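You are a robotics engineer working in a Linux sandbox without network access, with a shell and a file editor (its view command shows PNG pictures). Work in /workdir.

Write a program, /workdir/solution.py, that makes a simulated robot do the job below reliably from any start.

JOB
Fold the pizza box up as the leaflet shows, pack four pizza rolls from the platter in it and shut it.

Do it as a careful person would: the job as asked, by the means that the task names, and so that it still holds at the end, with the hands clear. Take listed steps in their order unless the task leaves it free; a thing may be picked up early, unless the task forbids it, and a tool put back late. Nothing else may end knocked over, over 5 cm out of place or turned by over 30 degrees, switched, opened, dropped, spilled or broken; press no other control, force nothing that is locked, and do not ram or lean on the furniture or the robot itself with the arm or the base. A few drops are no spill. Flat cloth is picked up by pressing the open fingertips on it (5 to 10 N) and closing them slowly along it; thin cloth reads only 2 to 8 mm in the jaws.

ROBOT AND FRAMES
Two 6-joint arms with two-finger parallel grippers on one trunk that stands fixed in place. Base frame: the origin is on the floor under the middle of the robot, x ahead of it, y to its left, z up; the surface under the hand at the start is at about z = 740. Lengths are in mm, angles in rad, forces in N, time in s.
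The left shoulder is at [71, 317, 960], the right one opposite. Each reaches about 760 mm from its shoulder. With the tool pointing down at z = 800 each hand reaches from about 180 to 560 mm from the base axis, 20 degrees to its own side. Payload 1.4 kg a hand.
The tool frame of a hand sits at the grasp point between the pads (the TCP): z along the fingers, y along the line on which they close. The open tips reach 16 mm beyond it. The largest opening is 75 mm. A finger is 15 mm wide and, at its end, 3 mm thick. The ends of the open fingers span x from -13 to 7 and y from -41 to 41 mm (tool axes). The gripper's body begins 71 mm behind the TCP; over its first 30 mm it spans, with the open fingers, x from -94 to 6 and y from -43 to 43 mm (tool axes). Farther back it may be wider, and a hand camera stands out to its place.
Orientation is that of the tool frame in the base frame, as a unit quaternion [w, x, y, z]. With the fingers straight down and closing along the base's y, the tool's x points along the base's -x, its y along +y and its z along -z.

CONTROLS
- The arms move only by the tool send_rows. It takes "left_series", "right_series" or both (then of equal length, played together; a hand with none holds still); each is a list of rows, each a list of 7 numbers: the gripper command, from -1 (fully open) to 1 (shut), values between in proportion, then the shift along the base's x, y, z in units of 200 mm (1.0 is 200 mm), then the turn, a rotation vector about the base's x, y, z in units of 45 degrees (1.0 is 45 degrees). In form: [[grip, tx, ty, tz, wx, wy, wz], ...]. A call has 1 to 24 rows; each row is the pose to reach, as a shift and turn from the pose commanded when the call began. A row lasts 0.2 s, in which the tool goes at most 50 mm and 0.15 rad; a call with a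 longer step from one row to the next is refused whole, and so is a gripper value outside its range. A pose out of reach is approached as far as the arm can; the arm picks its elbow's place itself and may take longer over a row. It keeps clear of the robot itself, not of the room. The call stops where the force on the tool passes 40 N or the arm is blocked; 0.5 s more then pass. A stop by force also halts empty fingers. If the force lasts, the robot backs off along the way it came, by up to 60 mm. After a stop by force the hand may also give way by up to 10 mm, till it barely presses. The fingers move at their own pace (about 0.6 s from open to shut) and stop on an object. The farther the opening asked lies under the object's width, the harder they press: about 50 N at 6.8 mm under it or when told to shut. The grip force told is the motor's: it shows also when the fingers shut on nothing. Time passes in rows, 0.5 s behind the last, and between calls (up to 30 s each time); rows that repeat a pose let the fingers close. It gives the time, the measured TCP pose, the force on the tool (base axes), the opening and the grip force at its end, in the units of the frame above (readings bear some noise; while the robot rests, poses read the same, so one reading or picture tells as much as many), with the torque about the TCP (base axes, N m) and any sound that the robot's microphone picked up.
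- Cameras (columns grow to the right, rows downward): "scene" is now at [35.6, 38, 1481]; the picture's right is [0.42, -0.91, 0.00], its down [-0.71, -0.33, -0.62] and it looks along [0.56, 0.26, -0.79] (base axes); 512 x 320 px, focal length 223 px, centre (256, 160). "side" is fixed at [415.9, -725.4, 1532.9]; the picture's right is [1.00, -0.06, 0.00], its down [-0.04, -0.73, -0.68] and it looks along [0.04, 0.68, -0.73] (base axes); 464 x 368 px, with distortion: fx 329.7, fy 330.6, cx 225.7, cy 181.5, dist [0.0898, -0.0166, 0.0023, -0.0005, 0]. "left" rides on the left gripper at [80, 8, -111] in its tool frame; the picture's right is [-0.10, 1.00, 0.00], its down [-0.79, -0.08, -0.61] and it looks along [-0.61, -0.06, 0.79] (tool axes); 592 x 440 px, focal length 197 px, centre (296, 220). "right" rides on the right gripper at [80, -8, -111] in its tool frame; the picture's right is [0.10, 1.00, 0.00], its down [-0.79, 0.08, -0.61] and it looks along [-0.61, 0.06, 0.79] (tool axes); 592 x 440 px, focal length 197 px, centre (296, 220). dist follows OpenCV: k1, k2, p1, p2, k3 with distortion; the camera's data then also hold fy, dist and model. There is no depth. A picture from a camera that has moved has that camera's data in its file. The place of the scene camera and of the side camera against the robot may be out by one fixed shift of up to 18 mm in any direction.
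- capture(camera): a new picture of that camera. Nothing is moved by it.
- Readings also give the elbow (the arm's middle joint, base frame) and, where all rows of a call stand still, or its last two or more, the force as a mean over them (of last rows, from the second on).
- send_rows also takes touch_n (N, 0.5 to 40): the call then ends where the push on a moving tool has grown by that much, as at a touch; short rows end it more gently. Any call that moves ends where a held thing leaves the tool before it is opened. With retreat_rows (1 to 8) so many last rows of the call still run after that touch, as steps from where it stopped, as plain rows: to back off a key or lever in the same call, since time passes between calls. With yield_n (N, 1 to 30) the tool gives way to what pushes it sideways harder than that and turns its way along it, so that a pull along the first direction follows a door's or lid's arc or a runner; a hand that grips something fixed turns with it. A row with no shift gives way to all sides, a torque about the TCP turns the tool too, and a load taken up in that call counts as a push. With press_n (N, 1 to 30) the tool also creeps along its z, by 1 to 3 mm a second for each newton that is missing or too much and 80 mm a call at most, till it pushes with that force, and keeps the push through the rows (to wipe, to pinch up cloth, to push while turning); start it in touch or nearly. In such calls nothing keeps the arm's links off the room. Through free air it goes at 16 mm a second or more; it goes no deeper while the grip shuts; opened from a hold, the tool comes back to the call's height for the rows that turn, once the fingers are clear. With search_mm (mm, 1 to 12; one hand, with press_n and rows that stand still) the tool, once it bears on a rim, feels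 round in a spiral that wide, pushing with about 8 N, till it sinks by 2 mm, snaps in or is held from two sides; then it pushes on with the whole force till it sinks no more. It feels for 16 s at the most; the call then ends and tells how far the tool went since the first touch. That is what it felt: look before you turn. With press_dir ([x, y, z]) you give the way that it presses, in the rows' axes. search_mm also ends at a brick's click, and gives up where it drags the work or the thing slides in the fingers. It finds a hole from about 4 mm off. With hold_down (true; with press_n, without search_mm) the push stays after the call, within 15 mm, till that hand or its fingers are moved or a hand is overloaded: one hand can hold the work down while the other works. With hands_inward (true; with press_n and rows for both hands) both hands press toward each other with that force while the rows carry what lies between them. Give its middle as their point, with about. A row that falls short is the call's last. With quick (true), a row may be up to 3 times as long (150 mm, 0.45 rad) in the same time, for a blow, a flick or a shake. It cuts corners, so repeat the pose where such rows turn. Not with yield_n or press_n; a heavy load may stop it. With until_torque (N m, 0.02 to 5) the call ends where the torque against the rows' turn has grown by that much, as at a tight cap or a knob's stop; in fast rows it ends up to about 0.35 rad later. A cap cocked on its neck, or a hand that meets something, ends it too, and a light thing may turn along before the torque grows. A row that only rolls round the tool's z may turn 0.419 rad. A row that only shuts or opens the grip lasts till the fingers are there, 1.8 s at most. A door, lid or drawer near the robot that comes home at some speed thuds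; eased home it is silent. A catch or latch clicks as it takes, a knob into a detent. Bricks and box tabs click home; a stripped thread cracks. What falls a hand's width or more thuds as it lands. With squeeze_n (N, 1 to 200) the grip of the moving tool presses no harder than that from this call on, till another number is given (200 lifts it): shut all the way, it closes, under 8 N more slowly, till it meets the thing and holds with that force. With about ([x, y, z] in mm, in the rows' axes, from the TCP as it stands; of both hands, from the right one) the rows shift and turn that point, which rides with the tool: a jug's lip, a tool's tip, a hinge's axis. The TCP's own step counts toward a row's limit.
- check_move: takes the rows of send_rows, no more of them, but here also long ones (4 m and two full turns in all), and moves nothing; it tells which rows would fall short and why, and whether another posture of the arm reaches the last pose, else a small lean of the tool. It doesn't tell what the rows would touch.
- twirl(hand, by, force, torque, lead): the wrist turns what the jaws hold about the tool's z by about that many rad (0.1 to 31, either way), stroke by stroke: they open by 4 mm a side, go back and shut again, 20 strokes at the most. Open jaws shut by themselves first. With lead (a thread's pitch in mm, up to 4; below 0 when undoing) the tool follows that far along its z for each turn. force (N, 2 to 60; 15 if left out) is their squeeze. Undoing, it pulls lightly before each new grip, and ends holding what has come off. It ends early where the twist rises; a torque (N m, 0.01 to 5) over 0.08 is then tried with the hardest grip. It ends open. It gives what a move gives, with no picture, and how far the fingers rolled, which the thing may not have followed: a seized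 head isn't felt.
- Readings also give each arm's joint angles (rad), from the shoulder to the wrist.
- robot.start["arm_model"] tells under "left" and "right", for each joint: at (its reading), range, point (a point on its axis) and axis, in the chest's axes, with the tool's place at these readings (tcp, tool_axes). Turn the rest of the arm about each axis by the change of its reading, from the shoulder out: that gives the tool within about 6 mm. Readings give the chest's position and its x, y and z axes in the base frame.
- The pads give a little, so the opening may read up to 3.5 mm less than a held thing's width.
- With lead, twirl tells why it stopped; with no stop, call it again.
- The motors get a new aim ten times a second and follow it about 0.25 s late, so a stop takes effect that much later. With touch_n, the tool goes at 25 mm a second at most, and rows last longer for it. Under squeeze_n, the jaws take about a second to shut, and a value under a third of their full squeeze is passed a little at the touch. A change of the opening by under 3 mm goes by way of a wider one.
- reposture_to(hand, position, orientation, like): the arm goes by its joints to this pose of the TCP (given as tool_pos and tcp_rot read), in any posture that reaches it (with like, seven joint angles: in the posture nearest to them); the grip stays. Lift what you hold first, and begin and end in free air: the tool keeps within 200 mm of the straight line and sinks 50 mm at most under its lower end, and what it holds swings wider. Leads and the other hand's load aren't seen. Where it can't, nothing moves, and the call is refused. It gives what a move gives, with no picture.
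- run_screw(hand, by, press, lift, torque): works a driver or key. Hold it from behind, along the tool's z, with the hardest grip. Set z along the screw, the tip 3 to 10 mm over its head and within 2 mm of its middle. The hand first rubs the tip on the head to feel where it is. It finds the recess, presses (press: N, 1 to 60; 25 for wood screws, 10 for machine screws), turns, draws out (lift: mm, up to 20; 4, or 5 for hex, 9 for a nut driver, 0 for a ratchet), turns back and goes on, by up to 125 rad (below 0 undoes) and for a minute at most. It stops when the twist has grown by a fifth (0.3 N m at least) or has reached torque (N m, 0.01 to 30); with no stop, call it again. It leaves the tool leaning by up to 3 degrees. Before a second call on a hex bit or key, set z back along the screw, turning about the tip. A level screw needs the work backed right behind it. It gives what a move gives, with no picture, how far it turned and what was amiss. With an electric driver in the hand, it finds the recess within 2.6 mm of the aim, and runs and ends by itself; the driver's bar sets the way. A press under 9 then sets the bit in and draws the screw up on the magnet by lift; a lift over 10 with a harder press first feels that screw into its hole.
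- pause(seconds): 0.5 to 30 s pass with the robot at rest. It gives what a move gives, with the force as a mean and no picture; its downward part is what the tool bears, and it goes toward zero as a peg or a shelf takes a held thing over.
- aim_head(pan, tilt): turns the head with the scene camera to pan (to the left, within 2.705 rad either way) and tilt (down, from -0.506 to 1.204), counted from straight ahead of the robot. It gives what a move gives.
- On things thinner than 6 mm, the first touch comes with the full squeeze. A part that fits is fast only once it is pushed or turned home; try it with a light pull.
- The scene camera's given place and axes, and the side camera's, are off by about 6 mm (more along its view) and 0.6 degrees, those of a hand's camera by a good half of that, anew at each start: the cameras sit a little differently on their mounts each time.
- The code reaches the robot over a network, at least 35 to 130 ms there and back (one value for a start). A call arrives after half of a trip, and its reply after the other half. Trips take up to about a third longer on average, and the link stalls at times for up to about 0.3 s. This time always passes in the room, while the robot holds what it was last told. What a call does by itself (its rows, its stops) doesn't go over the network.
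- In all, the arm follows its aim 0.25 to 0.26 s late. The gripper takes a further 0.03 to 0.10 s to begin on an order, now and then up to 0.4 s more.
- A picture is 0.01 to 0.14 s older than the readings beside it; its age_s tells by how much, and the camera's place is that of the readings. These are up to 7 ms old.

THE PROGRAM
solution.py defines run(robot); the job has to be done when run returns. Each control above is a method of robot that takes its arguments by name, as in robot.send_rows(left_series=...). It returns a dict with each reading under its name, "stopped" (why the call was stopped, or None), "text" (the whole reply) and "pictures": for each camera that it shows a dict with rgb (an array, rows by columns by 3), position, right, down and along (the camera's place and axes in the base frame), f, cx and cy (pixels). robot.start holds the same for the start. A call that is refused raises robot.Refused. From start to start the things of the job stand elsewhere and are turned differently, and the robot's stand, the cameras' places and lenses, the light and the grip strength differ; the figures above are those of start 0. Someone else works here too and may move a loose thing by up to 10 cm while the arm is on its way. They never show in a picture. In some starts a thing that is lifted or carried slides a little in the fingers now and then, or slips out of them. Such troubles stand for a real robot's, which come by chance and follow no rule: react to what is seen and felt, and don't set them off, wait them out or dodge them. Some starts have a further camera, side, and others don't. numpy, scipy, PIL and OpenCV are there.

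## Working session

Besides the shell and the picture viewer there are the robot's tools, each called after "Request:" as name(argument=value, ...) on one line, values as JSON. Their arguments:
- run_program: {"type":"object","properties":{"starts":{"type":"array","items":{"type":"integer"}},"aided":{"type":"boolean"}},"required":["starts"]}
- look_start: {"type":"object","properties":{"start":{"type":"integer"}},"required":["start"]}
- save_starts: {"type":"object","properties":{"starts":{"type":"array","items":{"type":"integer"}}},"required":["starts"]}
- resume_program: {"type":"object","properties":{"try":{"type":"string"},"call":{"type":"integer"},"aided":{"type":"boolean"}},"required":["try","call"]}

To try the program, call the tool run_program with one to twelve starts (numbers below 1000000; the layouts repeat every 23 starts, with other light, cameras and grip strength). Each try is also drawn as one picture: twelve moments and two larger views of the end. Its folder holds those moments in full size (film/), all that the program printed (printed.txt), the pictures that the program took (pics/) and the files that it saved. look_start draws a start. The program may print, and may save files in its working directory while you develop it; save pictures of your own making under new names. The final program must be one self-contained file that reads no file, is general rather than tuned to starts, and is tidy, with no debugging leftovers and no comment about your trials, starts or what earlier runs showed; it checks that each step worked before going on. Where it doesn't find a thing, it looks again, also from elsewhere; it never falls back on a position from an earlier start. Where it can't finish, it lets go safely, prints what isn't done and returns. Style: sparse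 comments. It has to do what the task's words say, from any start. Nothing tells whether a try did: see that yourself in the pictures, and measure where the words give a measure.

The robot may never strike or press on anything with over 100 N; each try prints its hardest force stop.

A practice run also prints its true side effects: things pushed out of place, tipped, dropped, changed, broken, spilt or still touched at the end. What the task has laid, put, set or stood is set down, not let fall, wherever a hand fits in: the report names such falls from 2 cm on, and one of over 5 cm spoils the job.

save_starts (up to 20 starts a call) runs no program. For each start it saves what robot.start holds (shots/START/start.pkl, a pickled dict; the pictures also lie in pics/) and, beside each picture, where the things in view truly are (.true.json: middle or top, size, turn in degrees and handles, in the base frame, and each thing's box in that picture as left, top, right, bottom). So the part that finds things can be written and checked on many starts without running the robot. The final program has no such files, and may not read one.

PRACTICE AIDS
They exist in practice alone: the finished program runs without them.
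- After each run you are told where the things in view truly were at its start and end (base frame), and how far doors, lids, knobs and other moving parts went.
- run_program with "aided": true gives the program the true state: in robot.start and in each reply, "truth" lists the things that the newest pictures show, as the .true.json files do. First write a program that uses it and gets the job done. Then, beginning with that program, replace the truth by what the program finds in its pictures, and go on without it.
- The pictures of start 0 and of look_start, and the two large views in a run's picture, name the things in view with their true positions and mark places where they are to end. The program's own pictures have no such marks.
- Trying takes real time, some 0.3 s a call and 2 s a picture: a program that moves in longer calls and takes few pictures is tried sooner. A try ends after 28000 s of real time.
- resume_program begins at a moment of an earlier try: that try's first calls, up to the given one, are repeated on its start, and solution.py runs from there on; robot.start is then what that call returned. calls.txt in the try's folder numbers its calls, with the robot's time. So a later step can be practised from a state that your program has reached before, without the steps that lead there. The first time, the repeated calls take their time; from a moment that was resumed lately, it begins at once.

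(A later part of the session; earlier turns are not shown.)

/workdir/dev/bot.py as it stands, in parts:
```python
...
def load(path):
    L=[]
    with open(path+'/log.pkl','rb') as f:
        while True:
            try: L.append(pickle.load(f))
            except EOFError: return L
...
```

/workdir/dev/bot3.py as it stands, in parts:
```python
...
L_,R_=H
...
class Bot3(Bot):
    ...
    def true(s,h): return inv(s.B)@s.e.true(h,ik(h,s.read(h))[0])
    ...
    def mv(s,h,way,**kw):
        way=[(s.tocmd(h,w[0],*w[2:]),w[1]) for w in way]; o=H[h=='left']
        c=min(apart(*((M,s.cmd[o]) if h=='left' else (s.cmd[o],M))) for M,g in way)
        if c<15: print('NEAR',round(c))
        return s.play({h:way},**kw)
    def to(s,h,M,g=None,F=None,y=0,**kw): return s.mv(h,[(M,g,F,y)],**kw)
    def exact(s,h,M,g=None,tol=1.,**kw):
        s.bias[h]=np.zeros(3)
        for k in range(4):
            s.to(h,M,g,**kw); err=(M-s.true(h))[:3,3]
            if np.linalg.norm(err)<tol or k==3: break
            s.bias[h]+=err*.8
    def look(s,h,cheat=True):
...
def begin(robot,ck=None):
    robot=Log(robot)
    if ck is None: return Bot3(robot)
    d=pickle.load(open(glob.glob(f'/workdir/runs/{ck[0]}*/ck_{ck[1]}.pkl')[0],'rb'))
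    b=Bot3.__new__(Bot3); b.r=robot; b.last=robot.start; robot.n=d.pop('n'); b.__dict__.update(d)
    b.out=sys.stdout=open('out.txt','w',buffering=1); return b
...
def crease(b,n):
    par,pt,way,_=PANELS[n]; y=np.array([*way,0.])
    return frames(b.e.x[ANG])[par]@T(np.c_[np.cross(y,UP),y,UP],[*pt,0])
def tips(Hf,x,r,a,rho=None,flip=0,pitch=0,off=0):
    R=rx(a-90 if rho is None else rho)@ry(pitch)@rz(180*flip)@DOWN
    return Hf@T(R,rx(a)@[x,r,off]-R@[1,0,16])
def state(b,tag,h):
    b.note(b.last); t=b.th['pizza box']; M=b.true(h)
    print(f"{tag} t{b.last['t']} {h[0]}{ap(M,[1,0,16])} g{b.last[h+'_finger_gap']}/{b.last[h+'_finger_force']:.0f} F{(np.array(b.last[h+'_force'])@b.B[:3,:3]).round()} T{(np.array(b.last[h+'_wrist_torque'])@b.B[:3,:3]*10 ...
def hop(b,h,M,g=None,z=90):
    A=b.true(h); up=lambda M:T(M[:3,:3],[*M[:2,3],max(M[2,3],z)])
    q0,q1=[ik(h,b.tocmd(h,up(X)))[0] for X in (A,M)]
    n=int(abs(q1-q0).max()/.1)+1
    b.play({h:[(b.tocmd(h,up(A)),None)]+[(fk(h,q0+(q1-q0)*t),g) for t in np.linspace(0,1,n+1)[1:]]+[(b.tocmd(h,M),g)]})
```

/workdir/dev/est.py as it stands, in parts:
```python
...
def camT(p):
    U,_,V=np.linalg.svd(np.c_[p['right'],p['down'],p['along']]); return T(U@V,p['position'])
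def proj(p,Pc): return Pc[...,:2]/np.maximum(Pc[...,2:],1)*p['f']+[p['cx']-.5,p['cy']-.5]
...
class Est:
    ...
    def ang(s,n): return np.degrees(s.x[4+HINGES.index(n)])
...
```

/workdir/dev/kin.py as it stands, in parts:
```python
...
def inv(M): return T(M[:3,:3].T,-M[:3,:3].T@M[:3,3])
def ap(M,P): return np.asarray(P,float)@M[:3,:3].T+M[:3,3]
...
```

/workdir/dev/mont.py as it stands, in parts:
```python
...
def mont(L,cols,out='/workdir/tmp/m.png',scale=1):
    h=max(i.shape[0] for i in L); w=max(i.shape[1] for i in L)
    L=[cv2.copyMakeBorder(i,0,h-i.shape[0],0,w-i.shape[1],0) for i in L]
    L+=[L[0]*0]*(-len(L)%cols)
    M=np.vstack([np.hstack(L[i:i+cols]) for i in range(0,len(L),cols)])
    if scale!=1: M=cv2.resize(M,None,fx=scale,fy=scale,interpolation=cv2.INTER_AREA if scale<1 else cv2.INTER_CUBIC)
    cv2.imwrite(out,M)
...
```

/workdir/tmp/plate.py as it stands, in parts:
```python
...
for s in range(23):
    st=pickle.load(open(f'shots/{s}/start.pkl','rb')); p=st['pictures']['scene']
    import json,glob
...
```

```bash
cd /workdir; cat dev/est.py
```

```text
from kin import *
import cv2
from scipy.ndimage import map_coordinates
H=('left','right')
def camT(p):
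    U,_,V=np.linalg.svd(np.c_[p['right'],p['down'],p['along']]); return T(U@V,p['position'])
def proj(p,Pc): return Pc[...,:2]/np.maximum(Pc[...,2:],1)*p['f']+[p['cx']-.5,p['cy']-.5]
def both(half): return half+[(x,-y) for x,y in half[::-1]]
# name: parent, point on the crease, way from the crease into the panel, outline
PANELS={'base':(None,(0,0),(1,0),both([(96.6,91.6),(-96.6,91.6)])),
 'FW':('base',(96.6,0),(1,0),both([(144.7,91.6),(96.6,91.6)])),
 'WT':('FW',(144.7,0),(1,0),both([(151.3,88.5),(144.7,88.5)])),
 'IW':('WT',(151.3,0),(1,0),both([(196.5,33),(199.5,35),(199.5,66.5),(196.5,68.5),(196.5,86.5),(151.3,88.5)])),
 'BW':('base',(-96.6,0),(-1,0),both([(-96.6,91.6),(-144.7,91.6)])),
 'LID':('BW',(-144.7,0),(-1,0),both([(-144.7,87),(-328,87)])),
 'FL':('LID',(-328,0),(-1,0),both([(-328,81.5),(-367,71)]))}
for k,m in(('n',1),('f',-1)):
    for name,parent,pt,way,poly in(
        ('S','base',(0,91.6),(0,1),[(93.2,91.6),(93.2,140),(-93.4,140),(-93.4,91.6)]),
        ('FE',k+'S',(93.2,116),(1,0),[(93.2,94.5),(152.5,94.5),(152.5,128),(134.5,138),(93.2,138)]),
        ('BE',k+'S',(-93.4,116),(-1,0),[(-93.4,138),(-130,138),(-148.7,128),(-148.7,94.5),(-93.4,94.5)]),
        ('W','LID',(-236,87),(0,1),[(-150,87),(-153,96),(-159,104),(-169,112.5),(-180,119.5),(-193,125.5),(-305.5,125.5),(-321.5,87)])):
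        PANELS[k+name]=(parent,(pt[0],m*pt[1]),(way[0],m*way[1]),[(x,m*y) for x,y in poly][::m])
NAMES=list(PANELS); HINGES=NAMES[1:]
UP=np.array([0,0,1.])
def frames(ang):
    """flat blank coordinates -> box frame, for each panel; the card's middle plane is z = 0"""
    F={'base':T(None,[0,0,1.5])}
    for n,a in zip(HINGES,ang):
        par,pt,way,_=PANELS[n]; F[n]=F[par]@about([*pt,0],np.cross([*way,0],UP)*a)
    return F
def build():
    P=[];N=[];I=[];K=[];hull=[]
    for i,n in enumerate(NAMES):
        par,pt,way,poly=PANELS[n]; rings=[poly]
        if n=='base': rings+=[[(87.5,m*32),(87.5,m*68.5),(92,m*68.5),(92,m*32)][::m] for m in(1,-1)]
        lines=[PANELS[c][1:3] for c in HINGES if PANELS[c][0]==n]
        for ring in rings:
            for a,b in zip(ring,ring[1:]+ring[:1]):
                a,b=np.array(a,float),np.array(b,float); l=np.linalg.norm(b-a); d=(b-a)/l
                on=lambda pt,way:abs((a-pt)@way)+abs((b-pt)@way)<.1
                if any(on(*ln) for ln in lines): continue
                cnt=int(l/4)
                for t in(np.arange(cnt)+.5)/max(cnt,1):
                    P.append([*(a+(b-a)*t),0]); N.append([d[1],-d[0],0]); I.append(i); K.append(par is not None and on(pt,way))
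        v=cv2.convexHull(np.float32(poly))[:,0].astype(float); e=np.roll(v,-1,0)-v; nn=np.c_[e[:,1],-e[:,0]]/np.linalg.norm(e,axis=1)[:,None]
        nn*=np.sign(((v-v.mean(0))*nn).sum(1))[:,None]; hull.append((nn,(nn*v).sum(1)))
    return np.array(P),np.array(N),np.array(I),np.array(K),hull
EP,EN,EI,ECREASE,HULL=build()
def under(n,root): return n is not None and(n==root or under(PANELS[n][0],root))
MOVES=np.array([[under(n,h) for h in HINGES] for n in NAMES])
def cast(Fw,eye,P):
    """for rays from eye through P: distance past P of the hit on each panel (inf: none)"""
    out=np.full((len(P),len(NAMES)),np.inf); D=np.linalg.norm(P-eye,axis=1)
    for i,(A,(nn,c)) in enumerate(zip(Fw,HULL)):
        e=(eye-A[:3,3])@A[:3,:3]; d=(P-eye)@A[:3,:3]; t=-e[2]/(d[:,2]+1e-9)
        hit=(t>0)&((e[:2]+t[:,None]*d[:,:2])@nn.T<c).all(1); out[hit,i]=((t-1)*D)[hit]
    return out
def edges(B,ang,eye):
    F=frames(ang); Fw=np.array([B@F[n] for n in NAMES]); A=Fw[EI]
    P=np.einsum('nij,nj->ni',A[:,:3,:3],EP)+A[:,:3,3]; N=np.einsum('nij,nj->ni',A[:,:3,:3],EN); Z=A[:,:3,2]
    view=eye-P; view/=np.linalg.norm(view,axis=1)[:,None]
    face=(Z*view).sum(1); Zc=Z*np.sign(face)[:,None]*1.5
    P1=P+Zc; P2=np.where(((N*view).sum(1)>0)[:,None],P-Zc,P1); D=np.cross(Z,N)
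    out=np.cross(D,view); out/=np.linalg.norm(out,axis=1)[:,None]+1e-9; out*=np.sign((out*N).sum(1))[:,None]
    hit=cast(Fw,eye,P1); hit[np.arange(len(P)),EI]=np.inf
    seen=(hit.min(1)>-3)&~ECREASE
    back=cast(Fw,eye,P2+out*1.5); back[np.arange(len(P)),EI]=np.inf
    free=np.isinf(back.min(1))|((back.min(1)<5)&(abs(face)>.2))
    return P1,P2,D,out,seen,free,Fw
def axes(h,q):
    A,F=fk(h,q,True); s=SIGN[h]
    return A,np.array([f[:3,3] for f in F]),np.array([f[:3,:3]@a for f,a in zip(F,([0,0,s],[0,1,0],[0,1,0],[0,1,0],[-s,0,0],[0,0,-s]))])
class Pic:
    def __init__(s,p):
        s.p=p; im=p['rgb'].astype(np.float32); s.g=cv2.GaussianBlur(im[...,0],(0,0),.7)
        s.lev=np.percentile(s.g,85)
        s.dark=cv2.dilate(cv2.morphologyEx((im.max(2)<.42*s.lev).astype(np.uint8),cv2.MORPH_OPEN,np.ones((6,6))),np.ones((7,7)))
    def search(s,x,n,rg,free):
        R=np.ceil(rg.max())+1; t=np.arange(-R,R+.1,.5); X=x[:,None]+t[None,:,None]*n[:,None]
        G=map_coordinates(s.g,[X[...,1],X[...,0]],order=1,cval=np.nan); K=map_coordinates(s.dark,[X[...,1],X[...,0]],order=0,cval=1)
        d=np.nan_to_num((G[:,:-2]-G[:,2:])/(G[:,:-2]+G[:,2:]+20)*2)*(K[:,1:-1]==0); t=t[1:-1]
        d=np.where(free[:,None],d,abs(d))
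        k=np.clip((np.sqrt(np.maximum(d,0))*np.exp(-.5*(t/rg[:,None])**2)*(abs(t)<=rg[:,None])).argmax(1),1,len(t)-2); i=np.arange(len(k)); a,b,c=d[i,k-1],d[i,k],d[i,k+1]
        ok=(b>np.where(free,.06,.035))&(b>=a*.9)&(b>=c*.9)&(a>0)&(c>0)&(K[:,len(t)//2+1]==0)
        return t[k]+np.clip(.25*(a-c)/np.minimum(a-2*b+c,-1e-6),-.5,.5),ok,K[:,len(t)//2+1]==0
def gravity(h,q):
    _,pt,ax=axes(h,q); _,F=fk(h,q,True); out=np.zeros(6)
    for i,c,m in((1,[0,0,132],1.3),(2,[122,0,55],1.),(3,[0,0,-50],.45),(4,[0,0,-10],.4),(5,[-10,0,-75],.75)):
        out[:i+1]+=(np.cross(ap(F[i],c)-pt[:i+1],[0,0,-9.81e-3*m])*ax[:i+1]).sum(1)
    return (out-[0,10.5,5,0,0,0])[1:5]
# state: box x, y, yaw, table height; hinges; then for each arm its errors
BOX,ANG=slice(0,4),slice(4,18); NX=66
def part(a,b): return {h:slice(18+24*i+a,18+24*i+b) for i,h in enumerate(H)}
OFF,PLAY,CAM,SHIFT,TILT,SAG=part(0,6),part(6,12),part(12,15),part(15,18),part(18,20),part(20,24)
SPLAY=rad([.17,.12,.15,.35,.35,.3])
class Est:
    def __init__(s,start):
        s.x=np.zeros(NX); sd=np.zeros(NX); s.x[3]=740; sd[BOX]=[10,10,.03,1.5]; sd[ANG]=1e-3
        for h in H:
            sd[OFF[h]]=rad([1.2,.7,.9,3,2.5,3]); sd[PLAY[h]]=SPLAY; sd[CAM[h]]=rad(.4); sd[SHIFT[h]]=15; sd[TILT[h]]=rad(.5); sd[SAG[h]]=rad([.05,.1,.6,.6])
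            s.x[SAG[h]]=rad([.05,.05,.3,.3])
        s.P=np.diag(sd**2); s.TC={}; s.q={h:None for h in H}
    def box(s,x=None):
        x=s.x if x is None else x
        return T(rotv([0,0,x[2]]),[x[0],x[1],x[3]])
    def ang(s,n): return np.degrees(s.x[4+HINGES.index(n)])
    def guess(s,n,deg,sd):
        i=4+HINGES.index(n); s.x[i]=rad(deg); s.P[i]=0; s.P[:,i]=0; s.P[i,i]=rad(sd)**2
    def shake(s,mm,deg): s.P[[0,1,2],[0,1,2]]+=[mm**2,mm**2,rad(deg)**2]
    def dq(s,h,q,x):
        return x[OFF[h]]+x[PLAY[h]]+np.r_[0,x[SAG[h]]*gravity(h,q),0]
    def mount(s,h,x): return T(None,x[SHIFT[h]])@about([400,0,760],[*x[TILT[h]],0])
    def true(s,h,q): return s.mount(h,s.x)@fk(h,q+s.dq(h,q,s.x))
    def aim(s,h,M):
        q=ik(h,inv(s.mount(h,s.x))@M)[0]; return fk(h,q-s.dq(h,q,s.x))
    def moved(s,h,q):
        if s.q[h] is not None:
            rho=np.ones(NX); rho[PLAY[h]]=np.exp(-abs(q-s.q[h])/.15-abs(q-s.q[h]).max()/1.)
            s.x*=rho; s.P*=np.outer(rho,rho); i=np.arange(NX)[PLAY[h]]; s.P[i,i]+=SPLAY**2*(1-rho[i]**2)
        s.q[h]=q
    def camera(s,h,q,x):
        A,pt,ax=axes(h,q+s.dq(h,q,x)); M=s.mount(h,x); A=M@A
        return about(A[:3,3],A[:3,:3]@x[CAM[h]])@A@s.TC[h],A,ap(M,pt),ax@M[:3,:3].T
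    def lines(s,h,q,p,x):
        C,A,pt,ax=s.camera(h,q,x); B=s.box(x); Ci=inv(C)
        P1,P2,D,out,seen,free,Fw=edges(B,x[ANG],C[:3,3]); Pc=ap(Ci,P1); u=proj(p,Pc)
        seen&=(Pc[:,2]>25)&(u>2).all(1)&(u<np.array(p['rgb'].shape[1::-1])-3).all(1)
        t=proj(p,ap(Ci,P1+D*.5))-u; ln=np.linalg.norm(t,axis=1)+1e-9; n=np.c_[t[:,1],-t[:,0]]/ln[:,None]
        n*=np.sign(((proj(p,ap(Ci,P1+out*.5))-u)*n).sum(1))[:,None]
        w2=np.maximum(((proj(p,ap(Ci,P2))-u)*n).sum(1),0)
        z=np.maximum(Pc[:,2],1); g=(np.c_[n,-(n*Pc[:,:2]).sum(1)/z]*p['f']/z[:,None])@C[:3,:3].T
        mom=np.cross(P1,g); spin=lambda pt,ax:mom@ax.T-g@np.cross(ax,pt).T
        Jm=np.zeros((len(u),NX)); Jm[:,[0,1,3]]=g; Jm[:,2:3]=spin(B[None,:3,3],UP[None])
        hp=np.array([ap(f,[*PANELS[k][1],0]) for f,k in zip(Fw[1:],HINGES)]); ha=np.array([f[:3,:3]@np.cross([*PANELS[k][2],0],UP) for f,k in zip(Fw[1:],HINGES)])
        Jm[:,ANG]=spin(hp,ha)*MOVES[EI]
        Jm[:,OFF[h]]=Jm[:,PLAY[h]]=-spin(pt,ax); Jm[:,CAM[h]]=-spin(A[:3,3],A[:3,:3].T)
        Jm[:,SHIFT[h]]=-g; Jm[:,TILT[h]]=-spin([400,0,760],np.eye(3)[:2]); Jm[:,SAG[h]]=Jm[:,OFF[h]][:,1:5]*gravity(h,q)
        k=np.where(seen)[0]
        return k,u[k],n[k],w2[k],free[k],Jm[k],np.minimum(ln[k]*8/4,1)
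    def update(s,h,q,p,draw=None,mask=None):
        s.moved(h,q); pic=Pic(p); x=s.x.copy(); Pi=np.linalg.inv(s.P); Pn=s.P
        if mask is not None: pic.dark|=mask
        for it,loose in enumerate((1000,400,150,60,25,10,4,2,1,1)):
            k,u,n,w2,free,Jm,dens=s.lines(h,q,p,x)
            if len(k)<10: return 0,0,9
            rg=np.clip(3*np.sqrt(((Jm@Pn)*Jm).sum(1))+1.5+w2/2,2,45)
            off,ok,clear=pic.search(u+n*w2[:,None]/2,n,rg,free); off+=w2/2
            dx=np.zeros(NX)
            for _ in range(4):
                r=off-Jm@dx; r=np.where(abs(r-w2)<abs(r),r-w2,r); sig=np.maximum(rg/4,.6)
                w=ok*dens/(1+(r/sig)**2)/(2.*loose)/(1+.3*w2)
                Hs=Pi+Jm.T@(Jm*w[:,None]); dx+=np.linalg.solve(Hs,Jm.T@(w*r)-Pi@(x+dx-s.x))
            x+=dx; Pn=np.linalg.inv(Hs)
        good=ok&(abs(r)<1.2); d=x-s.x; chi=d@Pi@d
        s.share={NAMES[i]:(int(good[EI[k]==i].sum()),int(clear[EI[k]==i].sum())) for i in set(EI[k])}
        s.x,s.P=x,(Pn+Pn.T)/2
        if draw:
            im=cv2.resize(p['rgb'][...,::-1],None,fx=2,fy=2,interpolation=cv2.INTER_CUBIC)
            for a,g,c in zip(u,good,clear): cv2.circle(im,tuple(int(v) for v in np.round(a*2+.5)),1,(0,200,0) if g else(0,0,255) if c else(255,100,0),-1)
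            cv2.imwrite(draw,im[::-1,::-1])
        return int(good.sum()),round(float(good.sum()/max(clear.sum(),1)),2),round(float(chi),1)
def balls(h,M):
    A,F=fk(h,ik(h,M)[0],True); out=[]
    for f,a,b,r,n in((F[1],[0,0,0],[0,0,264],45,6),(F[2],[0,0,0],[50,0,60],45,2),(F[2],[50,0,60],[245,0,60],40,6),(F[3],[0,0,0],[60,0,-25],42,2),(F[3],[70,0,-74],[0,0,-74],38,3),(A,[-44,0,-166],[-44,0,-105],38,3),(A,[-70,0,-80],[-20,0,-80],50,2),(A,[-30,0,-45],[-30,0,-45],45,1),(A,[0,0,0],[0,0,0],20,1),(A,[20,0,-130],[85,0,-118],22,3)):
        out+=[[*c,r] for c in ap(f,np.linspace(a,b,n))]
    return np.array(out)
def apart(Ml,Mr):
    a,b=balls('left',Ml),balls('right',Mr)
    return (np.linalg.norm(a[:,None,:3]-b[None,:,:3],axis=2)-a[:,None,3]-b[None,:,3]).min()
TIP=np.array([[5.6,38.5,15.6],[5.6,-38.5,15.6]])
def tip_px(p,TC,P):
    """end of the dark finger nearest to the tool point P, or None"""
    x=proj(p,ap(inv(TC),[P,np.add(P,[-5,0,-20])])); d=unit(x[0]-x[1]); e=np.array([-d[1],d[0]])
    a=np.arange(-22,16,.25); b=np.arange(-16,16,.25); X=x[0]+a[:,None,None]*d+b[None,:,None]*e
    G=map_coordinates(p['rgb'].max(2).astype(np.float32),[X[...,1],X[...,0]],order=1)
    lo,hi=np.percentile(G,3),np.median(G[-30:])
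    n,lab=cv2.connectedComponents((G<lo+.5*(hi-lo)).astype(np.uint8))
    if n<2 or hi-lo<50: return None
    m=lab==np.bincount(lab[0],minlength=n)[1:].argmax()+1; i=np.where(m.any(1))[0].max()
    if i>len(a)-8 or i<25 or m[i-10].sum()>26 or m[i-24].sum()>42 or m[i-8].sum()<8: return None
    return x[0]+a[i]*d+b[np.where(m[i-5:i+1])[1]].mean()*e
def hand_eye(p,TC):
    for k in range(2):
        t=[tip_px(p,TC,q) for q in TIP]
        if t[0] is None or t[1] is None: return None
        f=lambda x:(proj(p,ap(inv(T(None,x)@TC),TIP))-t).ravel()
        x=np.zeros(3)
        for _ in range(3): x-=np.linalg.lstsq(np.array([f(x+e*.1)-f(x) for e in np.eye(3)]).T*10,f(x),rcond=None)[0]
        TC=T(None,x)@TC
    return TC if abs(f(np.zeros(3))).max()<.8 else None
```

```bash
cd /workdir; cat dev/bot3.py dev/exp.py dev/mont.py
```

```text
from bot import *
from est import *
np.set_printoptions(precision=1,suppress=True,linewidth=220)
SH={'right side':'nS','left side':'fS','right front ear':'nFE','left front ear':'fFE','right back ear':'nBE','left back ear':'fBE','front wall':'FW','wall top':'WT','inner wall':'IW','back wall':'BW','lid':'LID','right lid wing':'nW','left lid wing':'fW','lid flap':'FL'}
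L_,R_=H
def tool(p,yaw=0,roll=0,pitch=0,y=0):
    R=rz(yaw)@rx(roll)@ry(pitch)@DOWN
    return T(R,np.array(p,float)-R@[1,y,16])
class Bot3(Bot):
    def __init__(s,robot):
        super().__init__(robot); s.th={}; s.note(robot.start); s.e=Est(robot.start); s.k=0
        b=s.th['pizza box']; s.e.x[:3]=[*b['centre'][:2],rad(b['yaw']-90)]; s.bias={h:np.zeros(3) for h in H}; s.eyed=set()
        s.out=open('out.txt','w',buffering=1); sys.stdout=s.out; s.tb=s.e.x[:3].copy()
    def note(s,r):
        s.fresh={t['name'].replace('pizza box ',''):t for t in r.get('truth',[])}; s.th.update(s.fresh)
    @property
    def B(s): return s.e.box()
    def true(s,h): return inv(s.B)@s.e.true(h,ik(h,s.read(h))[0])
    def tocmd(s,h,M,F=None,y=0):
        A=s.e.aim(h,s.B@T(None,s.bias[h])@M)
        if F is None: return A
        q=ik(h,A)[0]; _,pt,ax=axes(h,q)
        return fk(h,q+np.cross(ax,(ap(A,[1,y,16])-pt)/1000)@(s.B[:3,:3]@F)/[80,80,80,10,10,10])
    def mv(s,h,way,**kw):
        way=[(s.tocmd(h,w[0],*w[2:]),w[1]) for w in way]; o=H[h=='left']
        c=min(apart(*((M,s.cmd[o]) if h=='left' else (s.cmd[o],M))) for M,g in way)
        if c<15: print('NEAR',round(c))
        return s.play({h:way},**kw)
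    def to(s,h,M,g=None,F=None,y=0,**kw): return s.mv(h,[(M,g,F,y)],**kw)
    def exact(s,h,M,g=None,tol=1.,**kw):
        s.bias[h]=np.zeros(3)
        for k in range(4):
            s.to(h,M,g,**kw); err=(M-s.true(h))[:3,3]
            if np.linalg.norm(err)<tol or k==3: break
            s.bias[h]+=err*.8
    def look(s,h,cheat=True):
        p=s.snap(h); TC=inv(s.read(h))@camT(p)
        if h not in s.eyed:
            X=hand_eye(p,TC) if s.last[h+'_finger_gap']>74 else None
            s.e.TC[h]=TC if X is None else X
            if X is not None: s.eyed.add(h)
            else: print('NO EYE')
        if cheat:
            s.note({'truth':s.truth})
            for n,t in s.th.items():
                if n in SH and(abs(t['now'])>.5 or abs(s.e.ang(SH[n]))>.5): s.e.guess(SH[n],t['now'],1 if n in s.fresh else 10)
            b=s.th['pizza box']; tb=np.array([*b['centre'][:2],rad(b['yaw']-90)]); d=tb-s.tb; d[2]=(d[2]+np.pi)%(2*np.pi)-np.pi
            if abs(d).max()>0: s.e.x[:3]+=d; s.e.shake(1,.6); s.tb=tb
        A=s.true(h); s.k+=1; r=s.e.update(h,ik(h,s.read(h))[0],p,f'o{s.k:02d}.png')
        print('look',s.k,h,r,(s.true(h)-A)[:3,3])
    def say(s,tag,h,y=0):
        s.note(s.last); M=s.true(h); b=s.th['pizza box']; g=s.last[h+'_finger_gap']
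        e=Rot.from_matrix(M[:3,:3]@DOWN).as_euler('ZXY',degrees=True)
        print(f"{tag} t{s.last['t']} {h[0]} {ap(M,[1,y*g/2,16])} e{e.round()} F{(np.array(s.last[h+'_force'])@s.B[:3,:3]).round()} g{g}/{s.last[h+'_finger_force']:.0f} box{np.int_(b['centre'])},{b['yaw']:.0f},{b['tilt']}",' '.join(f"{SH[n]}={t['now']:.0f}" for n,t in s.fresh.items() if n in SH and abs(t['now'])>.6))
    def prep(s):
        s.go('right',T(DOWN,[350,-350,950])); s.r.aim_head(pan=-0.1,tilt=1.05); s.snap('scene')
        s.to(R_,tool([-60,0,110],-30),75); s.look(R_)
        s.to(R_,tool([-120,60,70],-10,-25),75); s.look(R_)
        s.to(R_,tool([-200,100,120],-60),75); s.look(R_)
        s.to(L_,tool([110,0,80],-140,0,-10),75); s.look(L_)
import sys
import glob
KEEP=('e','cmd','gap','bias','eyed','th','tb','k','fresh')
def mark(b,name):
    pickle.dump({**{k:getattr(b,k) for k in KEEP},'n':b.r.n},open(f'ck_{name}.pkl','wb')); print('MARK',name,b.r.n)
def begin(robot,ck=None):
    robot=Log(robot)
    if ck is None: return Bot3(robot)
    d=pickle.load(open(glob.glob(f'/workdir/runs/{ck[0]}*/ck_{ck[1]}.pkl')[0],'rb'))
    b=Bot3.__new__(Bot3); b.r=robot; b.last=robot.start; robot.n=d.pop('n'); b.__dict__.update(d)
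    b.out=sys.stdout=open('out.txt','w',buffering=1); return b
def hand(F,x,y,z,rho,g,flip=0,pitch=0):
    R=rx(rho)@rz(180*flip)@ry(pitch)@DOWN
    return F@T(R,np.array([x,y,z],float)-R@[1,(g/2 if flip else -g/2),16])
LONG={v:k for k,v in SH.items()}
def crease(b,n):
    par,pt,way,_=PANELS[n]; y=np.array([*way,0.])
    return frames(b.e.x[ANG])[par]@T(np.c_[np.cross(y,UP),y,UP],[*pt,0])
def tips(Hf,x,r,a,rho=None,flip=0,pitch=0,off=0):
    R=rx(a-90 if rho is None else rho)@ry(pitch)@rz(180*flip)@DOWN
    return Hf@T(R,rx(a)@[x,r,off]-R@[1,0,16])
def state(b,tag,h):
    b.note(b.last); t=b.th['pizza box']; M=b.true(h)
    print(f"{tag} t{b.last['t']} {h[0]}{ap(M,[1,0,16])} g{b.last[h+'_finger_gap']}/{b.last[h+'_finger_force']:.0f} F{(np.array(b.last[h+'_force'])@b.B[:3,:3]).round()} T{(np.array(b.last[h+'_wrist_torque'])@b.B[:3,:3]*100).round()} box{np.int_(t['centre'])},{t['yaw']%360-180:.0f},{t['tilt']}",' '.join(f"{SH[n]}={t['now']:.0f}" for n,t in b.fresh.items() if n in SH and abs(t['now'])>1.5))
def hop(b,h,M,g=None,z=90):
    A=b.true(h); up=lambda M:T(M[:3,:3],[*M[:2,3],max(M[2,3],z)])
    q0,q1=[ik(h,b.tocmd(h,up(X)))[0] for X in (A,M)]
    n=int(abs(q1-q0).max()/.1)+1
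    b.play({h:[(b.tocmd(h,up(A)),None)]+[(fk(h,q0+(q1-q0)*t),g) for t in np.linspace(0,1,n+1)[1:]]+[(b.tocmd(h,M),g)]})
from bot3 import *
def run(robot):
    b=begin(robot,('023','top150')); robot=b.r; R=R_
    for n in ('fBE','fFE'):
        Hf=crease(b,n); sg=np.sign(Hf[2,0]); a0=b.e.ang(n)
        best=max(((min(ik(R,b.tocmd(R,tips(Hf,4*sg,36,a,None,fl,sg*90)))[1] for a in np.linspace(a0,140,6)),fl) for fl in (0,1))); fl=best[1]; print(n,sg,best)
        P=lambda a,up=0:tips(Hf,(4+up)*sg,36,a,None,fl,sg*90)
        print(P(0)[:3,:3],P(0)[:3,3])
        hop(b,R,P(a0,40),40); b.look(R); Hf=crease(b,n)
        b.exact(R,P(a0),30); state(b,'pre',R); b.to(R,P(a0),0); state(b,'shut',R)
        last=a0
        for a in (30,60,90,120,140,110,80):
            b.mv(R,[(P(x),0) for x in np.linspace(last,a,5)[1:]]); last=a; state(b,f'a{a}',R)
        b.to(R,P(80),30); state(b,'open',R); b.to(R,P(80,50),30); b.look(R); state(b,'up',R)
import sys,glob,cv2,numpy as np
def mont(L,cols,out='/workdir/tmp/m.png',scale=1):
    h=max(i.shape[0] for i in L); w=max(i.shape[1] for i in L)
    L=[cv2.copyMakeBorder(i,0,h-i.shape[0],0,w-i.shape[1],0) for i in L]
    L+=[L[0]*0]*(-len(L)%cols)
    M=np.vstack([np.hstack(L[i:i+cols]) for i in range(0,len(L),cols)])
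    if scale!=1: M=cv2.resize(M,None,fx=scale,fy=scale,interpolation=cv2.INTER_AREA if scale<1 else cv2.INTER_CUBIC)
    cv2.imwrite(out,M)
if __name__=='__main__':
    d=sorted(glob.glob('/workdir/runs/*'))[-1] if sys.argv[1]=='-' else glob.glob('/workdir/runs/'+sys.argv[1]+'*')[0]
    F=[f for f in sorted(glob.glob(d+'/pics/*.png')) if not f.split('/')[-1].startswith('000')]
    F=eval('F['+sys.argv[2]+']') if ',' not in sys.argv[2] else [F[int(i)] for i in sys.argv[2].split(',') if i]
    L=[]
    for f in F:
        i=cv2.imread(f)
        if 'left' in f or 'right' in f: i=i[::-1,::-1].copy()
        cv2.putText(i,f.split('/')[-1][:-4],(3,14),0,.5,(0,255,255),1); L.append(i)
    mont(L,int(sys.argv[3]),scale=float(sys.argv[4]) if len(sys.argv)>4 else 1)
```

View /workdir/start0/pics/000_scene.png

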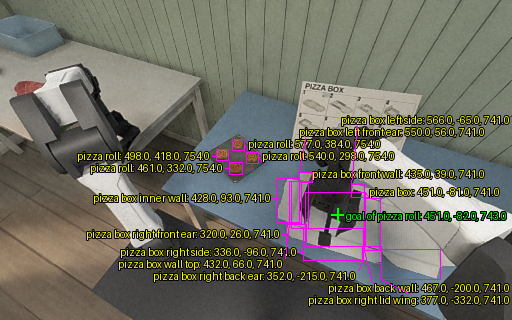

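View /workdir/start0/pics/000_side.png

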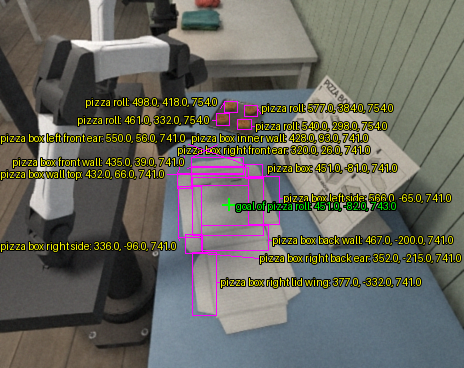

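```bash
cd /workdir; ls tmp runs/027_start12 runs/027_start12/film runs/027_start12/pics | head -120; cat runs/027_start12/out.txt | cut -c1-220; cat shots/12/pics/000_scene.true.json | head -80
```

```text
runs/027_start12:
calls.txt
film
film.png
log.pkl
o12.png
o13.png
out.txt
pics
printed.txt
solution.py

runs/027_start12/film:
00_94s.png
01_100s.png
02_116s.png
03_123s.png
04_130s.png
05_137s.png
06_155s.png
07_163s.png
08_177s.png
09_186s.png
10_207s.png
11_210s.png

runs/027_start12/pics:
186_right.json
186_right.png
188_right.json
188_right.png
203_right.json
203_right.png

tmp:
a.py
b.py
c.py
cal.pkl
e.py
f.py
g.py
hand.py
k.py
l0.png
lay.py
m.png
o0.png
o1.png
o10.png
o11.png
o12.png
o13.png
o14.png
o15.png
o16.png
o17.png
o18.png
o19.png
o2.png
o20.png
o21.png
o22.png
o23.png
o24.png
o25.png
o26.png
o27.png
o28.png
o29.png
o3.png
o30.png
o31.png
o4.png
o5.png
o6.png
o7.png
o8.png
o9.png
plate.py
sc0.png
sc1.png
stiff.py
stops.py
fBE -1.0 (np.float64(0.4745977265048018), 1)
[[-1.   0.   0. ]
 [ 0.   1.   0.1]
 [-0.   0.1 -1. ]] [-128.4  -95.6   45.7]
look 12 right (151, 0.97, 4.7) [ 1.   2.4 -0.9]
pre t191.2 r[-129.5  -99.4   28.8] g30.1/0 F[ 2.  3. -1.] T[-3. -1. -4.] box[ 369 -189  742],2,0 fBE=-10 fS=85 fFE=-9
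shut t192.2 r[-129.2  -99.1   28.6] g2.1/52 F[ 0. -0.  1.] T[-1. -4.  0.] box[ 370 -189  742],2,0 fBE=-9 fS=86 fFE=-9
a30 t194.4 r[-125.3  -75.    30.5] g2.1/52 F[0. 4. 1.] T[-2. -1.  6.] box[ 371 -188  742],1,0 fBE=28 fS=86 fFE=-9
a60 t196.7 r[-111.9  -62.7   32.1] g2.1/52 F[ 0. -8. -1.] T[  2. -17.  10.] box[ 371 -187  742],1,0 fBE=58 fS=86 fFE=-9
a90 t198.9 r[-93.7 -57.4  32.5] g2.1/52 F[-1. -1. -0.] T[ 5. -3.  7.] box[ 371 -186  742],1,0 fBE=88 fS=86 fFE=-9
a120 t201.2 r[-76.1 -61.9  32. ] g2.1/52 F[-0.  9.  1.] T[-10. -10.   5.] box[ 372 -186  742],1,0 fBE=118 fS=86 fFE=-9
a140 t202.6 r[-66.  -70.7  31.7] g2.1/52 F[ 1. -5. -1.] T[  5. -12.   1.] box[ 372 -185  742],1,0 fBE=138 fS=86 fFE=-9
a110 t204.9 r[-82.1 -58.7  31.9] g2.1/52 F[-1.  6.  1.] T[-4. -2. -6.] box[ 372 -187  741],0,0 fBE=108 fS=86 fFE=-9
a80 t207.3 r[-101.3  -57.3   32. ] g2.1/51 F[-1.  7.  1.] T[-9. -7. -6.] box[ 372 -188  741],0,0 fBE=78 fS=86 fFE=-9
open t208.4 r[-101.4  -58.3   32.1] g30.1/0 F[-1.  2.  0.] T[-5. -7. -4.] box[ 372 -188  741],0,0 fBE=70 fS=86 fFE=-9
look 13 right (211, 0.9, 0.8) [0.1 0.  0.8]
up t209.4 r[-99.8 -61.2  79.3] g30.1/0 F[-1.  3. -2.] T[-6. -4.  3.] box[ 372 -188  741],0,0 fBE=70 fS=86 fFE=-9
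fFE 1.0 (np.float64(-0.20681937956903296), 0)
[[ 1.   0.  -0. ]
 [ 0.  -1.   0.1]
 [-0.  -0.1 -1. ]] [128.2 -94.5  45.8]
{"time_s": 0.0, "things": [{"name": "pizza box", "centre": [390.0, -195.0, 741.0], "size": [183.0, 193.0, 3.0], "yaw": -178.0, "tilt": 0, "foot_top_z": [740.0, 743.0], "box": [287, 146, 355, 200]}, {"name": "pizza roll", "centre": [379.0, 193.0, 754.0], "size": [52.0, 51.0, 20.0], "yaw": -41.0, "tilt": 0, "foot_top_z": [744.0, 763.0], "box": [184, 161, 201, 177]}, {"name": "pizza box inside", "top": [390.0, -197.0, 743.0], "size": [156.0, 156.0], "yaw": -178.0}, {"name": "pizza roll", "centre": [506.0, 207.0, 754.0], "size": [52.0, 51.0, 20.0], "yaw": -161.0, "tilt": 0, "foot_top_z": [744.0, 763.0], "box": [190, 127, 202, 142]}, {"name": "pizza roll", "centre": [441.0, 264.0, 754.0], "size": [52.0, 51.0, 20.0], "yaw": 119.0, "tilt": 0, "foot_top_z": [744.0, 763.0], "box": [165, 143, 181, 159]}, {"name": "pizza roll", "centre": [444.0, 136.0, 754.0], "size": [52.0, 51.0, 20.0], "yaw": 39.0, "tilt": 0, "foot_top_z": [744.0, 763.0], "box": [205, 144, 221, 159]}, {"name": "pizza box right front ear", "centre": [270.0, -76.0, 741.0], "handles": [[274.0, -54.0, 741.0]], "moves": "turns", "axis": [1.0, 0.03, 0.0], "pivot": [271.0, -106.0, 741.0], "now": -0.0, "shut_open": [90.0, 0.0], "box": [270, 201, 291, 215]}, {"name": "pizza box wall top", "centre": [385.0, -47.0, 741.0], "moves": "turns", "axis": [1.0, 0.03, 0.0], "pivot": [385.0, -51.0, 741.0], "now": -0.0, "shut_open": [90.0, 0.0], "box": [269, 160, 273, 199]}, {"name": "pizza box front wall", "centre": [386.0, -74.0, 741.0], "moves": "turns", "axis": [1.0, 0.03, 0.0], "pivot": [387.0, -99.0, 741.0], "now": -0.0, "shut_open": [90.0, 0.0], "box": [272, 159, 289, 200]}, {"name": "pizza box inner wall",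 "centre": [384.0, -20.0, 741.0], "handles": [[384.0, -5.0, 741.0]], "moves": "turns", "axis": [1.0, 0.03, 0.0], "pivot": [385.0, -44.0, 741.0], "now": 0.0, "shut_open": [90.0, 0.0], "box": [254, 147, 270, 199]}, {"name": "pizza box right side", "centre": [274.0, -199.0, 741.0], "moves": "turns", "axis": [-0.03, 1.0, 0.0], "pivot": [298.0, -198.0, 741.0], "now": 0.0, "shut_open": [90.0, 0.0], "box": [290, 200, 357, 216]}, {"name": "platter", "centre": [443.0, 200.0, 745.0], "size": [180.0, 200.0, 10.0], "yaw": -41.0, "tilt": 0, "foot_top_z": [740.0, 750.0], "box": [153, 119, 234, 190]}, {"name": "pizza box left front ear", "centre": [501.0, -69.0, 741.0], "handles": [[491.0, -47.0, 741.0]], "moves": "turns", "axis": [1.0, 0.03, 0.0], "pivot": [503.0, -98.0, 741.0], "now": -0.0, "shut_open": [90.0, 0.0]}, {"name": "pizza box right back ear", "centre": [278.0, -319.0, 741.0], "handles": [[283.0, -339.0, 741.0]], "moves": "turns", "axis": [-1.0, -0.03, 0.0], "pivot": [277.0, -292.0, 741.0], "now": 0.0, "shut_open": [90.0, 0.0], "box": [354, 201, 375, 216]}, {"name": "pizza box left side", "centre": [505.0, -192.0, 741.0], "moves": "turns", "axis": [0.03, -1.0, 0.0], "pivot": [481.0, -192.0, 741.0], "now": 0.0, "shut_open": [90.0, 0.0], "box": [316, 134, 344, 146]}, {"name": "pizza box back wall", "centre": [394.0, -316.0, 741.0], "moves": "turns", "axis": [-1.0, -0.03, 0.0], "pivot": [393.0, -292.0, 741.0], "now": -0.0, "shut_open": [90.0, 0.0], "box": [345, 146, 371, 200]}]}
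```

```bash
cd /workdir; cat > dev/exp.py <<'E'
from bot3 import *
def run(robot):
    b=begin(robot,('023','top150')); robot=b.r; R=R_
    n='fBE'
    Hf=crease(b,n); sg=np.sign(Hf[2,0]); a0=b.e.ang(n); fl=1
    P=lambda a,up=0:tips(Hf,(10+up)*sg,36,a,None,fl,sg*90)
    hop(b,R,P(a0,40),40); b.look(R); Hf=crease(b,n)
    b.exact(R,P(a0),30)
    def cyc(top,hold):
        a0=b.th['left back ear']['now'] if cyc.n else -9; cyc.n+=1
        b.to(R,P(a0),0)
        b.mv(R,[(P(x),0) for x in np.linspace(a0,top,12)[1:]]); state(b,f'top{top}',R)
        for k in range(int(hold/30)): b.last=robot.pause(seconds=30)
        back=max(top*.4,top-60)
        b.mv(R,[(P(x),0) for x in np.linspace(top,back,8)[1:]]); b.to(R,P(back),30); b.to(R,P(back),30); state(b,f'open hold{hold}',R)
    cyc.n=0
    cyc(90,0); cyc(90,0); cyc(90,30); cyc(90,120); b.last=robot.pause(seconds=30); state(b,'rest',R); cyc(165,0); b.last=robot.pause(seconds=30); state(b,'rest',R);b.last=robot.pause(seconds=30); state(b,'rest',R)
E
cat tmp/lay.py | head -40; python3 - <<'E'
import json,glob
for s in range(23):
    th={}
    for f in glob.glob(f'/workdir/shots/{s}/pics/*.true.json'):
        for t in json.load(open(f))['things']: th[t['name']]=t
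    print(s,[(n,t.get('centre'),t.get('yaw'),t.get('size')) for n,t in th.items() if not n.startswith('pizza')])
E
```

```text
import json,glob,numpy as np
for s in range(23):
    th={}; rolls=set()
    for f in glob.glob(f'shots/{s}/pics/*.true.json'):
        for t in json.load(open(f))['things']:
            if t['name']=='pizza roll': rolls.add(tuple(t['centre']))
            elif not t['name'].startswith('pizza box '): th[t['name']]=t
    b=th.pop('pizza box')
    print(s,b['centre'][:2],round((b['yaw']+360)%360-180),{k:(v.get('centre') or v.get('top'),v.get('size'),v.get('yaw')) for k,v in th.items()},np.mean(list(rolls),0).round()[:2] if rolls else None,len(rolls))
0 []
1 [('platter', [368.0, 226.0, 745.0], 7.0, [180.0, 200.0, 10.0])]
2 [('platter', [492.0, 200.0, 745.0], -20.0, [180.0, 200.0, 10.0])]
3 []
4 []
5 [('platter', [467.0, 187.0, 745.0], 73.0, [180.0, 200.0, 10.0])]
6 [('platter', [580.0, 238.0, 745.0], 28.0, [180.0, 200.0, 10.0])]
7 [('platter', [521.0, 226.0, 745.0], -100.0, [180.0, 200.0, 10.0])]
8 [('platter', [419.0, 207.0, 745.0], -119.0, [180.0, 200.0, 10.0])]
9 [('platter', [498.0, 125.0, 745.0], 56.0, [180.0, 200.0, 10.0])]
10 []
11 [('platter', [468.0, 186.0, 745.0], -63.0, [180.0, 200.0, 10.0])]
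12 [('platter', [443.0, 200.0, 745.0], -41.0, [180.0, 200.0, 10.0])]
13 []
14 [('platter', [469.0, 308.0, 745.0], -94.0, [180.0, 200.0, 10.0])]
15 []
16 [('platter', [420.0, 171.0, 745.0], 101.0, [180.0, 200.0, 10.0])]
17 [('platter', [491.0, 143.0, 745.0], -136.0, [180.0, 200.0, 10.0])]
18 []
19 [('platter', [462.0, 148.0, 745.0], 146.0, [180.0, 200.0, 10.0])]
20 [('platter', [475.0, 137.0, 745.0], -146.0, [180.0, 200.0, 10.0])]
21 []
22 [('platter', [525.0, 330.0, 745.0], -155.0, [180.0, 200.0, 10.0])]
```

Request:
resume_program(try="023_start12", call=152, aided=true)

```text
start 12: the program ran to its end; ended at 488 s after 39 calls; force stops 0; side effects: pizza box left back ear is still touched; picture: runs/028_start12/film.png
truly, at the start (base frame, mm): pizza box middle [390.0, -195.0, 741.0], turned -178.0 degrees; pizza roll middle [379.0, 193.0, 754.0], turned -41.0 degrees; pizza box inside top [390.0, -197.0, 743.0], turned -178.0 degrees; pizza roll middle [506.0, 207.0, 754.0], turned -161.0 degrees; pizza roll middle [441.0, 264.0, 754.0], turned 119.0 degrees; pizza roll middle [444.0, 136.0, 754.0], turned 39.0 degrees; pizza box right front ear middle [270.0, -76.0, 741.0], turned to -0.0 degrees (shut 90.0, open 0.0); pizza box wall top middle [385.0, -47.0, 741.0], turned to -0.0 degrees (shut 90.0, open 0.0); pizza box front wall middle [386.0, -74.0, 741.0], turned to -0.0 degrees (shut 90.0, open 0.0); pizza box inner wall middle [384.0, -20.0, 741.0], turned to 0.0 degrees (shut 90.0, open 0.0); pizza box right side middle [274.0, -199.0, 741.0], turned to 0.0 degrees (shut 90.0, open 0.0); platter middle [443.0, 200.0, 745.0], turned -41.0 degrees; pizza box left front ear middle [501.0, -69.0, 741.0], turned to -0.0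 degrees (shut 90.0, open 0.0); pizza box right back ear middle [278.0, -319.0, 741.0], turned to 0.0 degrees (shut 90.0, open 0.0); pizza box left side middle [505.0, -192.0, 741.0], turned to 0.0 degrees (shut 90.0, open 0.0); pizza box back wall middle [394.0, -316.0, 741.0], turned to -0.0 degrees (shut 90.0, open 0.0)
truly, at the end (base frame, mm): pizza box middle [381.0, -184.0, 742.0], turned 177.0 degrees; pizza roll middle [379.0, 193.0, 754.0], turned -41.0 degrees; pizza box inside top [381.0, -186.0, 743.0], turned 177.0 degrees; pizza roll middle [506.0, 207.0, 754.0], turned -161.0 degrees; pizza roll middle [441.0, 264.0, 754.0], turned 119.0 degrees; pizza roll middle [444.0, 136.0, 754.0], turned 39.0 degrees; pizza box left back ear middle [442.0, -284.0, 768.0], turned to 83.7 degrees (shut 90.0, open 0.0); pizza box back wall middle [374.0, -305.0, 742.0], turned to -0.0 degrees (shut 90.0, open 0.0); pizza box left side middle [474.0, -190.0, 766.0], turned to 85.4 degrees (shut 90.0, open 0.0); pizza box left lid wing middle [473.0, -430.0, 742.0], turned to 0.1 degrees (shut 90.0, open 0.0); pizza box lid middle [368.0, -420.0, 741.0], turned to 0.0 degrees (shut 90.0, open 0.0); pizza box right back ear middle [259.0, -298.0, 742.0], turned to 0.2 degrees (shut 90.0, open 0.0); pizza box right side middle [266.0, -178.0, 742.0], turned to 1.0 degrees (shut 90.0, open 0.0); pizza box left front ear middle [486.0, -68.0, 765.0], turned to -9.0 degrees (shut 90.0, open 0.0); pizza box front wall middle [388.0, -64.0, 742.0], turned to 0.8 degrees (shut 90.0, open 0.0); pizza box right lid wing middle [262.0, -417.0, 742.0], turned to 0.7 degrees (shut 90.0, open 0.0)
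truly, parts that move: pizza box right front ear turns from 90 (shut) to 0 (open) degrees: -0 at the start, -0 to -0 on the way, -0 at the end; pizza box wall top turns from 90 (shut) to 0 (open) degrees: -0 at the start, -0 to -0 on the way, -0 at the end; pizza box front wall turns from 90 (shut) to 0 (open) degrees: -0 at the start, -0 to 0.9 on the way, 0.8 at the end; pizza box inner wall turns from 90 (shut) to 0 (open) degrees: 0 at the start, 0 to 0 on the way, 0 at the end; pizza box right side turns from 90 (shut) to 0 (open) degrees: 0 at the start, 0 to 1.3 on the way, 1 at the end; pizza box left front ear turns from 90 (shut) to 0 (open) degrees: -0 at the start, -9.3 to -0 on the way, -9 at the end; pizza box right back ear turns from 90 (shut) to 0 (open) degrees: 0 at the start, 0 to 0.3 on the way, 0.2 at the end; pizza box left side turns from 90 (shut) to 0 (open) degrees: 0 at the start, 0 to 86.5 on the way, 85.4 at the end
```

```bash
cd /workdir; cat $(ls -d runs/* | tail -1)/out.txt | cut -c1-200
```

```text
look 12 right (157, 0.99, 5.9) [ 2.2  2.  -0.9]
top90 t199.2 r[-93.6 -58.9  41.1] g1.9/52 F[ 0. -2. -0.] T[ 5. -4.  7.] box[ 376 -184  742],-1,1 fBE=86 fS=86 fFE=-9
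open hold0 t204.4 r[-123.5  -74.3   38.5] g30.0/0 F[-0.  1. -1.] T[-0. -3.  2.] box[ 378 -186  742],-2,0 fBE=33 fS=86 fFE=-9
top90 t208.1 r[-93.5 -59.5  41.7] g1.9/52 F[-1.  7.  1.] T[-2. -7.  9.] box[ 377 -183  742],-1,0 fBE=86 fS=86 fFE=-9
open hold0 t213.4 r[-123.5  -74.7   39.3] g30.0/0 F[-0. -2. -0.] T[ 3. -2. -2.] box[ 378 -185  741],-2,0 fBE=34 fS=86 fFE=-9
top90 t217.0 r[-93.6 -59.2  40.8] g1.9/51 F[-0.  3. -0.] T[ 2. -8. 10.] box[ 378 -183  742],-2,0 fBE=85 fS=86 fFE=-9
open hold30 t252.9 r[-124.   -74.8   39.2] g30.0/0 F[-0. -1. -1.] T[ 1. -4.  3.] box[ 379 -185  741],-2,0 fBE=39 fS=86 fFE=-9
top90 t257.1 r[-93.5 -59.1  40.2] g1.9/52 F[ 1. -2. -0.] T[ 2. -6.  4.] box[ 379 -183  742],-2,0 fBE=85 fS=86 fFE=-9
open hold120 t384.7 r[-125.   -72.7   37.9] g30.0/0 F[ 1.  1. -0.] T[-3.  3.  2.] box[ 380 -185  741],-2,0 fBE=39 fS=86 fFE=-9
rest t415.4 r[-124.6  -73.5   38.5] g30.0/0 F[-1.  0. -0.] T[1. 2. 3.] box[ 380 -185  741],-2,0 fBE=39 fS=86 fFE=-9
top165 t421.7 r[-56.3 -85.2  39.1] g1.9/52 F[-0.  2.  0.] T[ -6. -14.   5.] box[ 379 -181  743],-3,1 fBE=159 fS=86 fFE=-9
open hold0 t427.0 r[-84.9 -60.4  40.7] g30.0/0 F[-1.  2. -0.] T[ 1. -6. -2.] box[ 381 -184  742],-3,0 fBE=83 fS=86 fFE=-9
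rest t457.6 r[-84.9 -60.8  40.8] g30.0/0 F[-0.  1.  1.] T[ 5. -6. -5.] box[ 381 -184  742],-3,0 fBE=84 fS=86 fFE=-9
rest t488.2 r[-84.7 -60.9  40.8] g30.0/0 F[-1.  0.  1.] T[ 3. -4. -2.] box[ 381 -184  742],-3,0 fBE=84 fS=85 fFE=-9
```

```bash
cd /workdir; cat > tmp/top.py <<'E'
import sys,pickle,numpy as np,cv2
sys.path.insert(0,'dev')
from est import *
from mont import mont
L=[]
xs=np.arange(1000,0,-5.); ys=np.arange(700,-1000,-5.)
G=np.stack([*np.meshgrid(xs,ys,indexing='ij'),np.full((len(xs),len(ys)),740.)],-1)
for s in range(23):
    st=pickle.load(open(f'shots/{s}/start.pkl','rb')); im=np.zeros((len(xs),len(ys),3),np.uint8)
    for c in ('side','scene'):
        if c not in st['pictures']: continue
        p=st['pictures'][c]; Pc=ap(inv(camT(p)),G); u=proj(p,Pc).astype(np.float32)
        w=cv2.remap(p['rgb'][...,::-1].copy(),u[...,0],u[...,1],cv2.INTER_LINEAR); m=(w.max(2)>0)&(Pc[...,2]>0)
        if c=='scene' and 'side' in st['pictures']: m&=G[...,1]>-100
        im[m]=w[m]
    for x in range(200,1000,200): im[(1000-x)//5,::4]=(0,255,255)
    for y in range(-900,700,300): im[::4,(700-y)//5]=(0,255,255)
    cv2.putText(im,str(s),(3,14),0,.5,(0,0,255),2); L.append(im)
mont(L,4)
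E
python3 tmp/top.py
```

```text
(no output)
```

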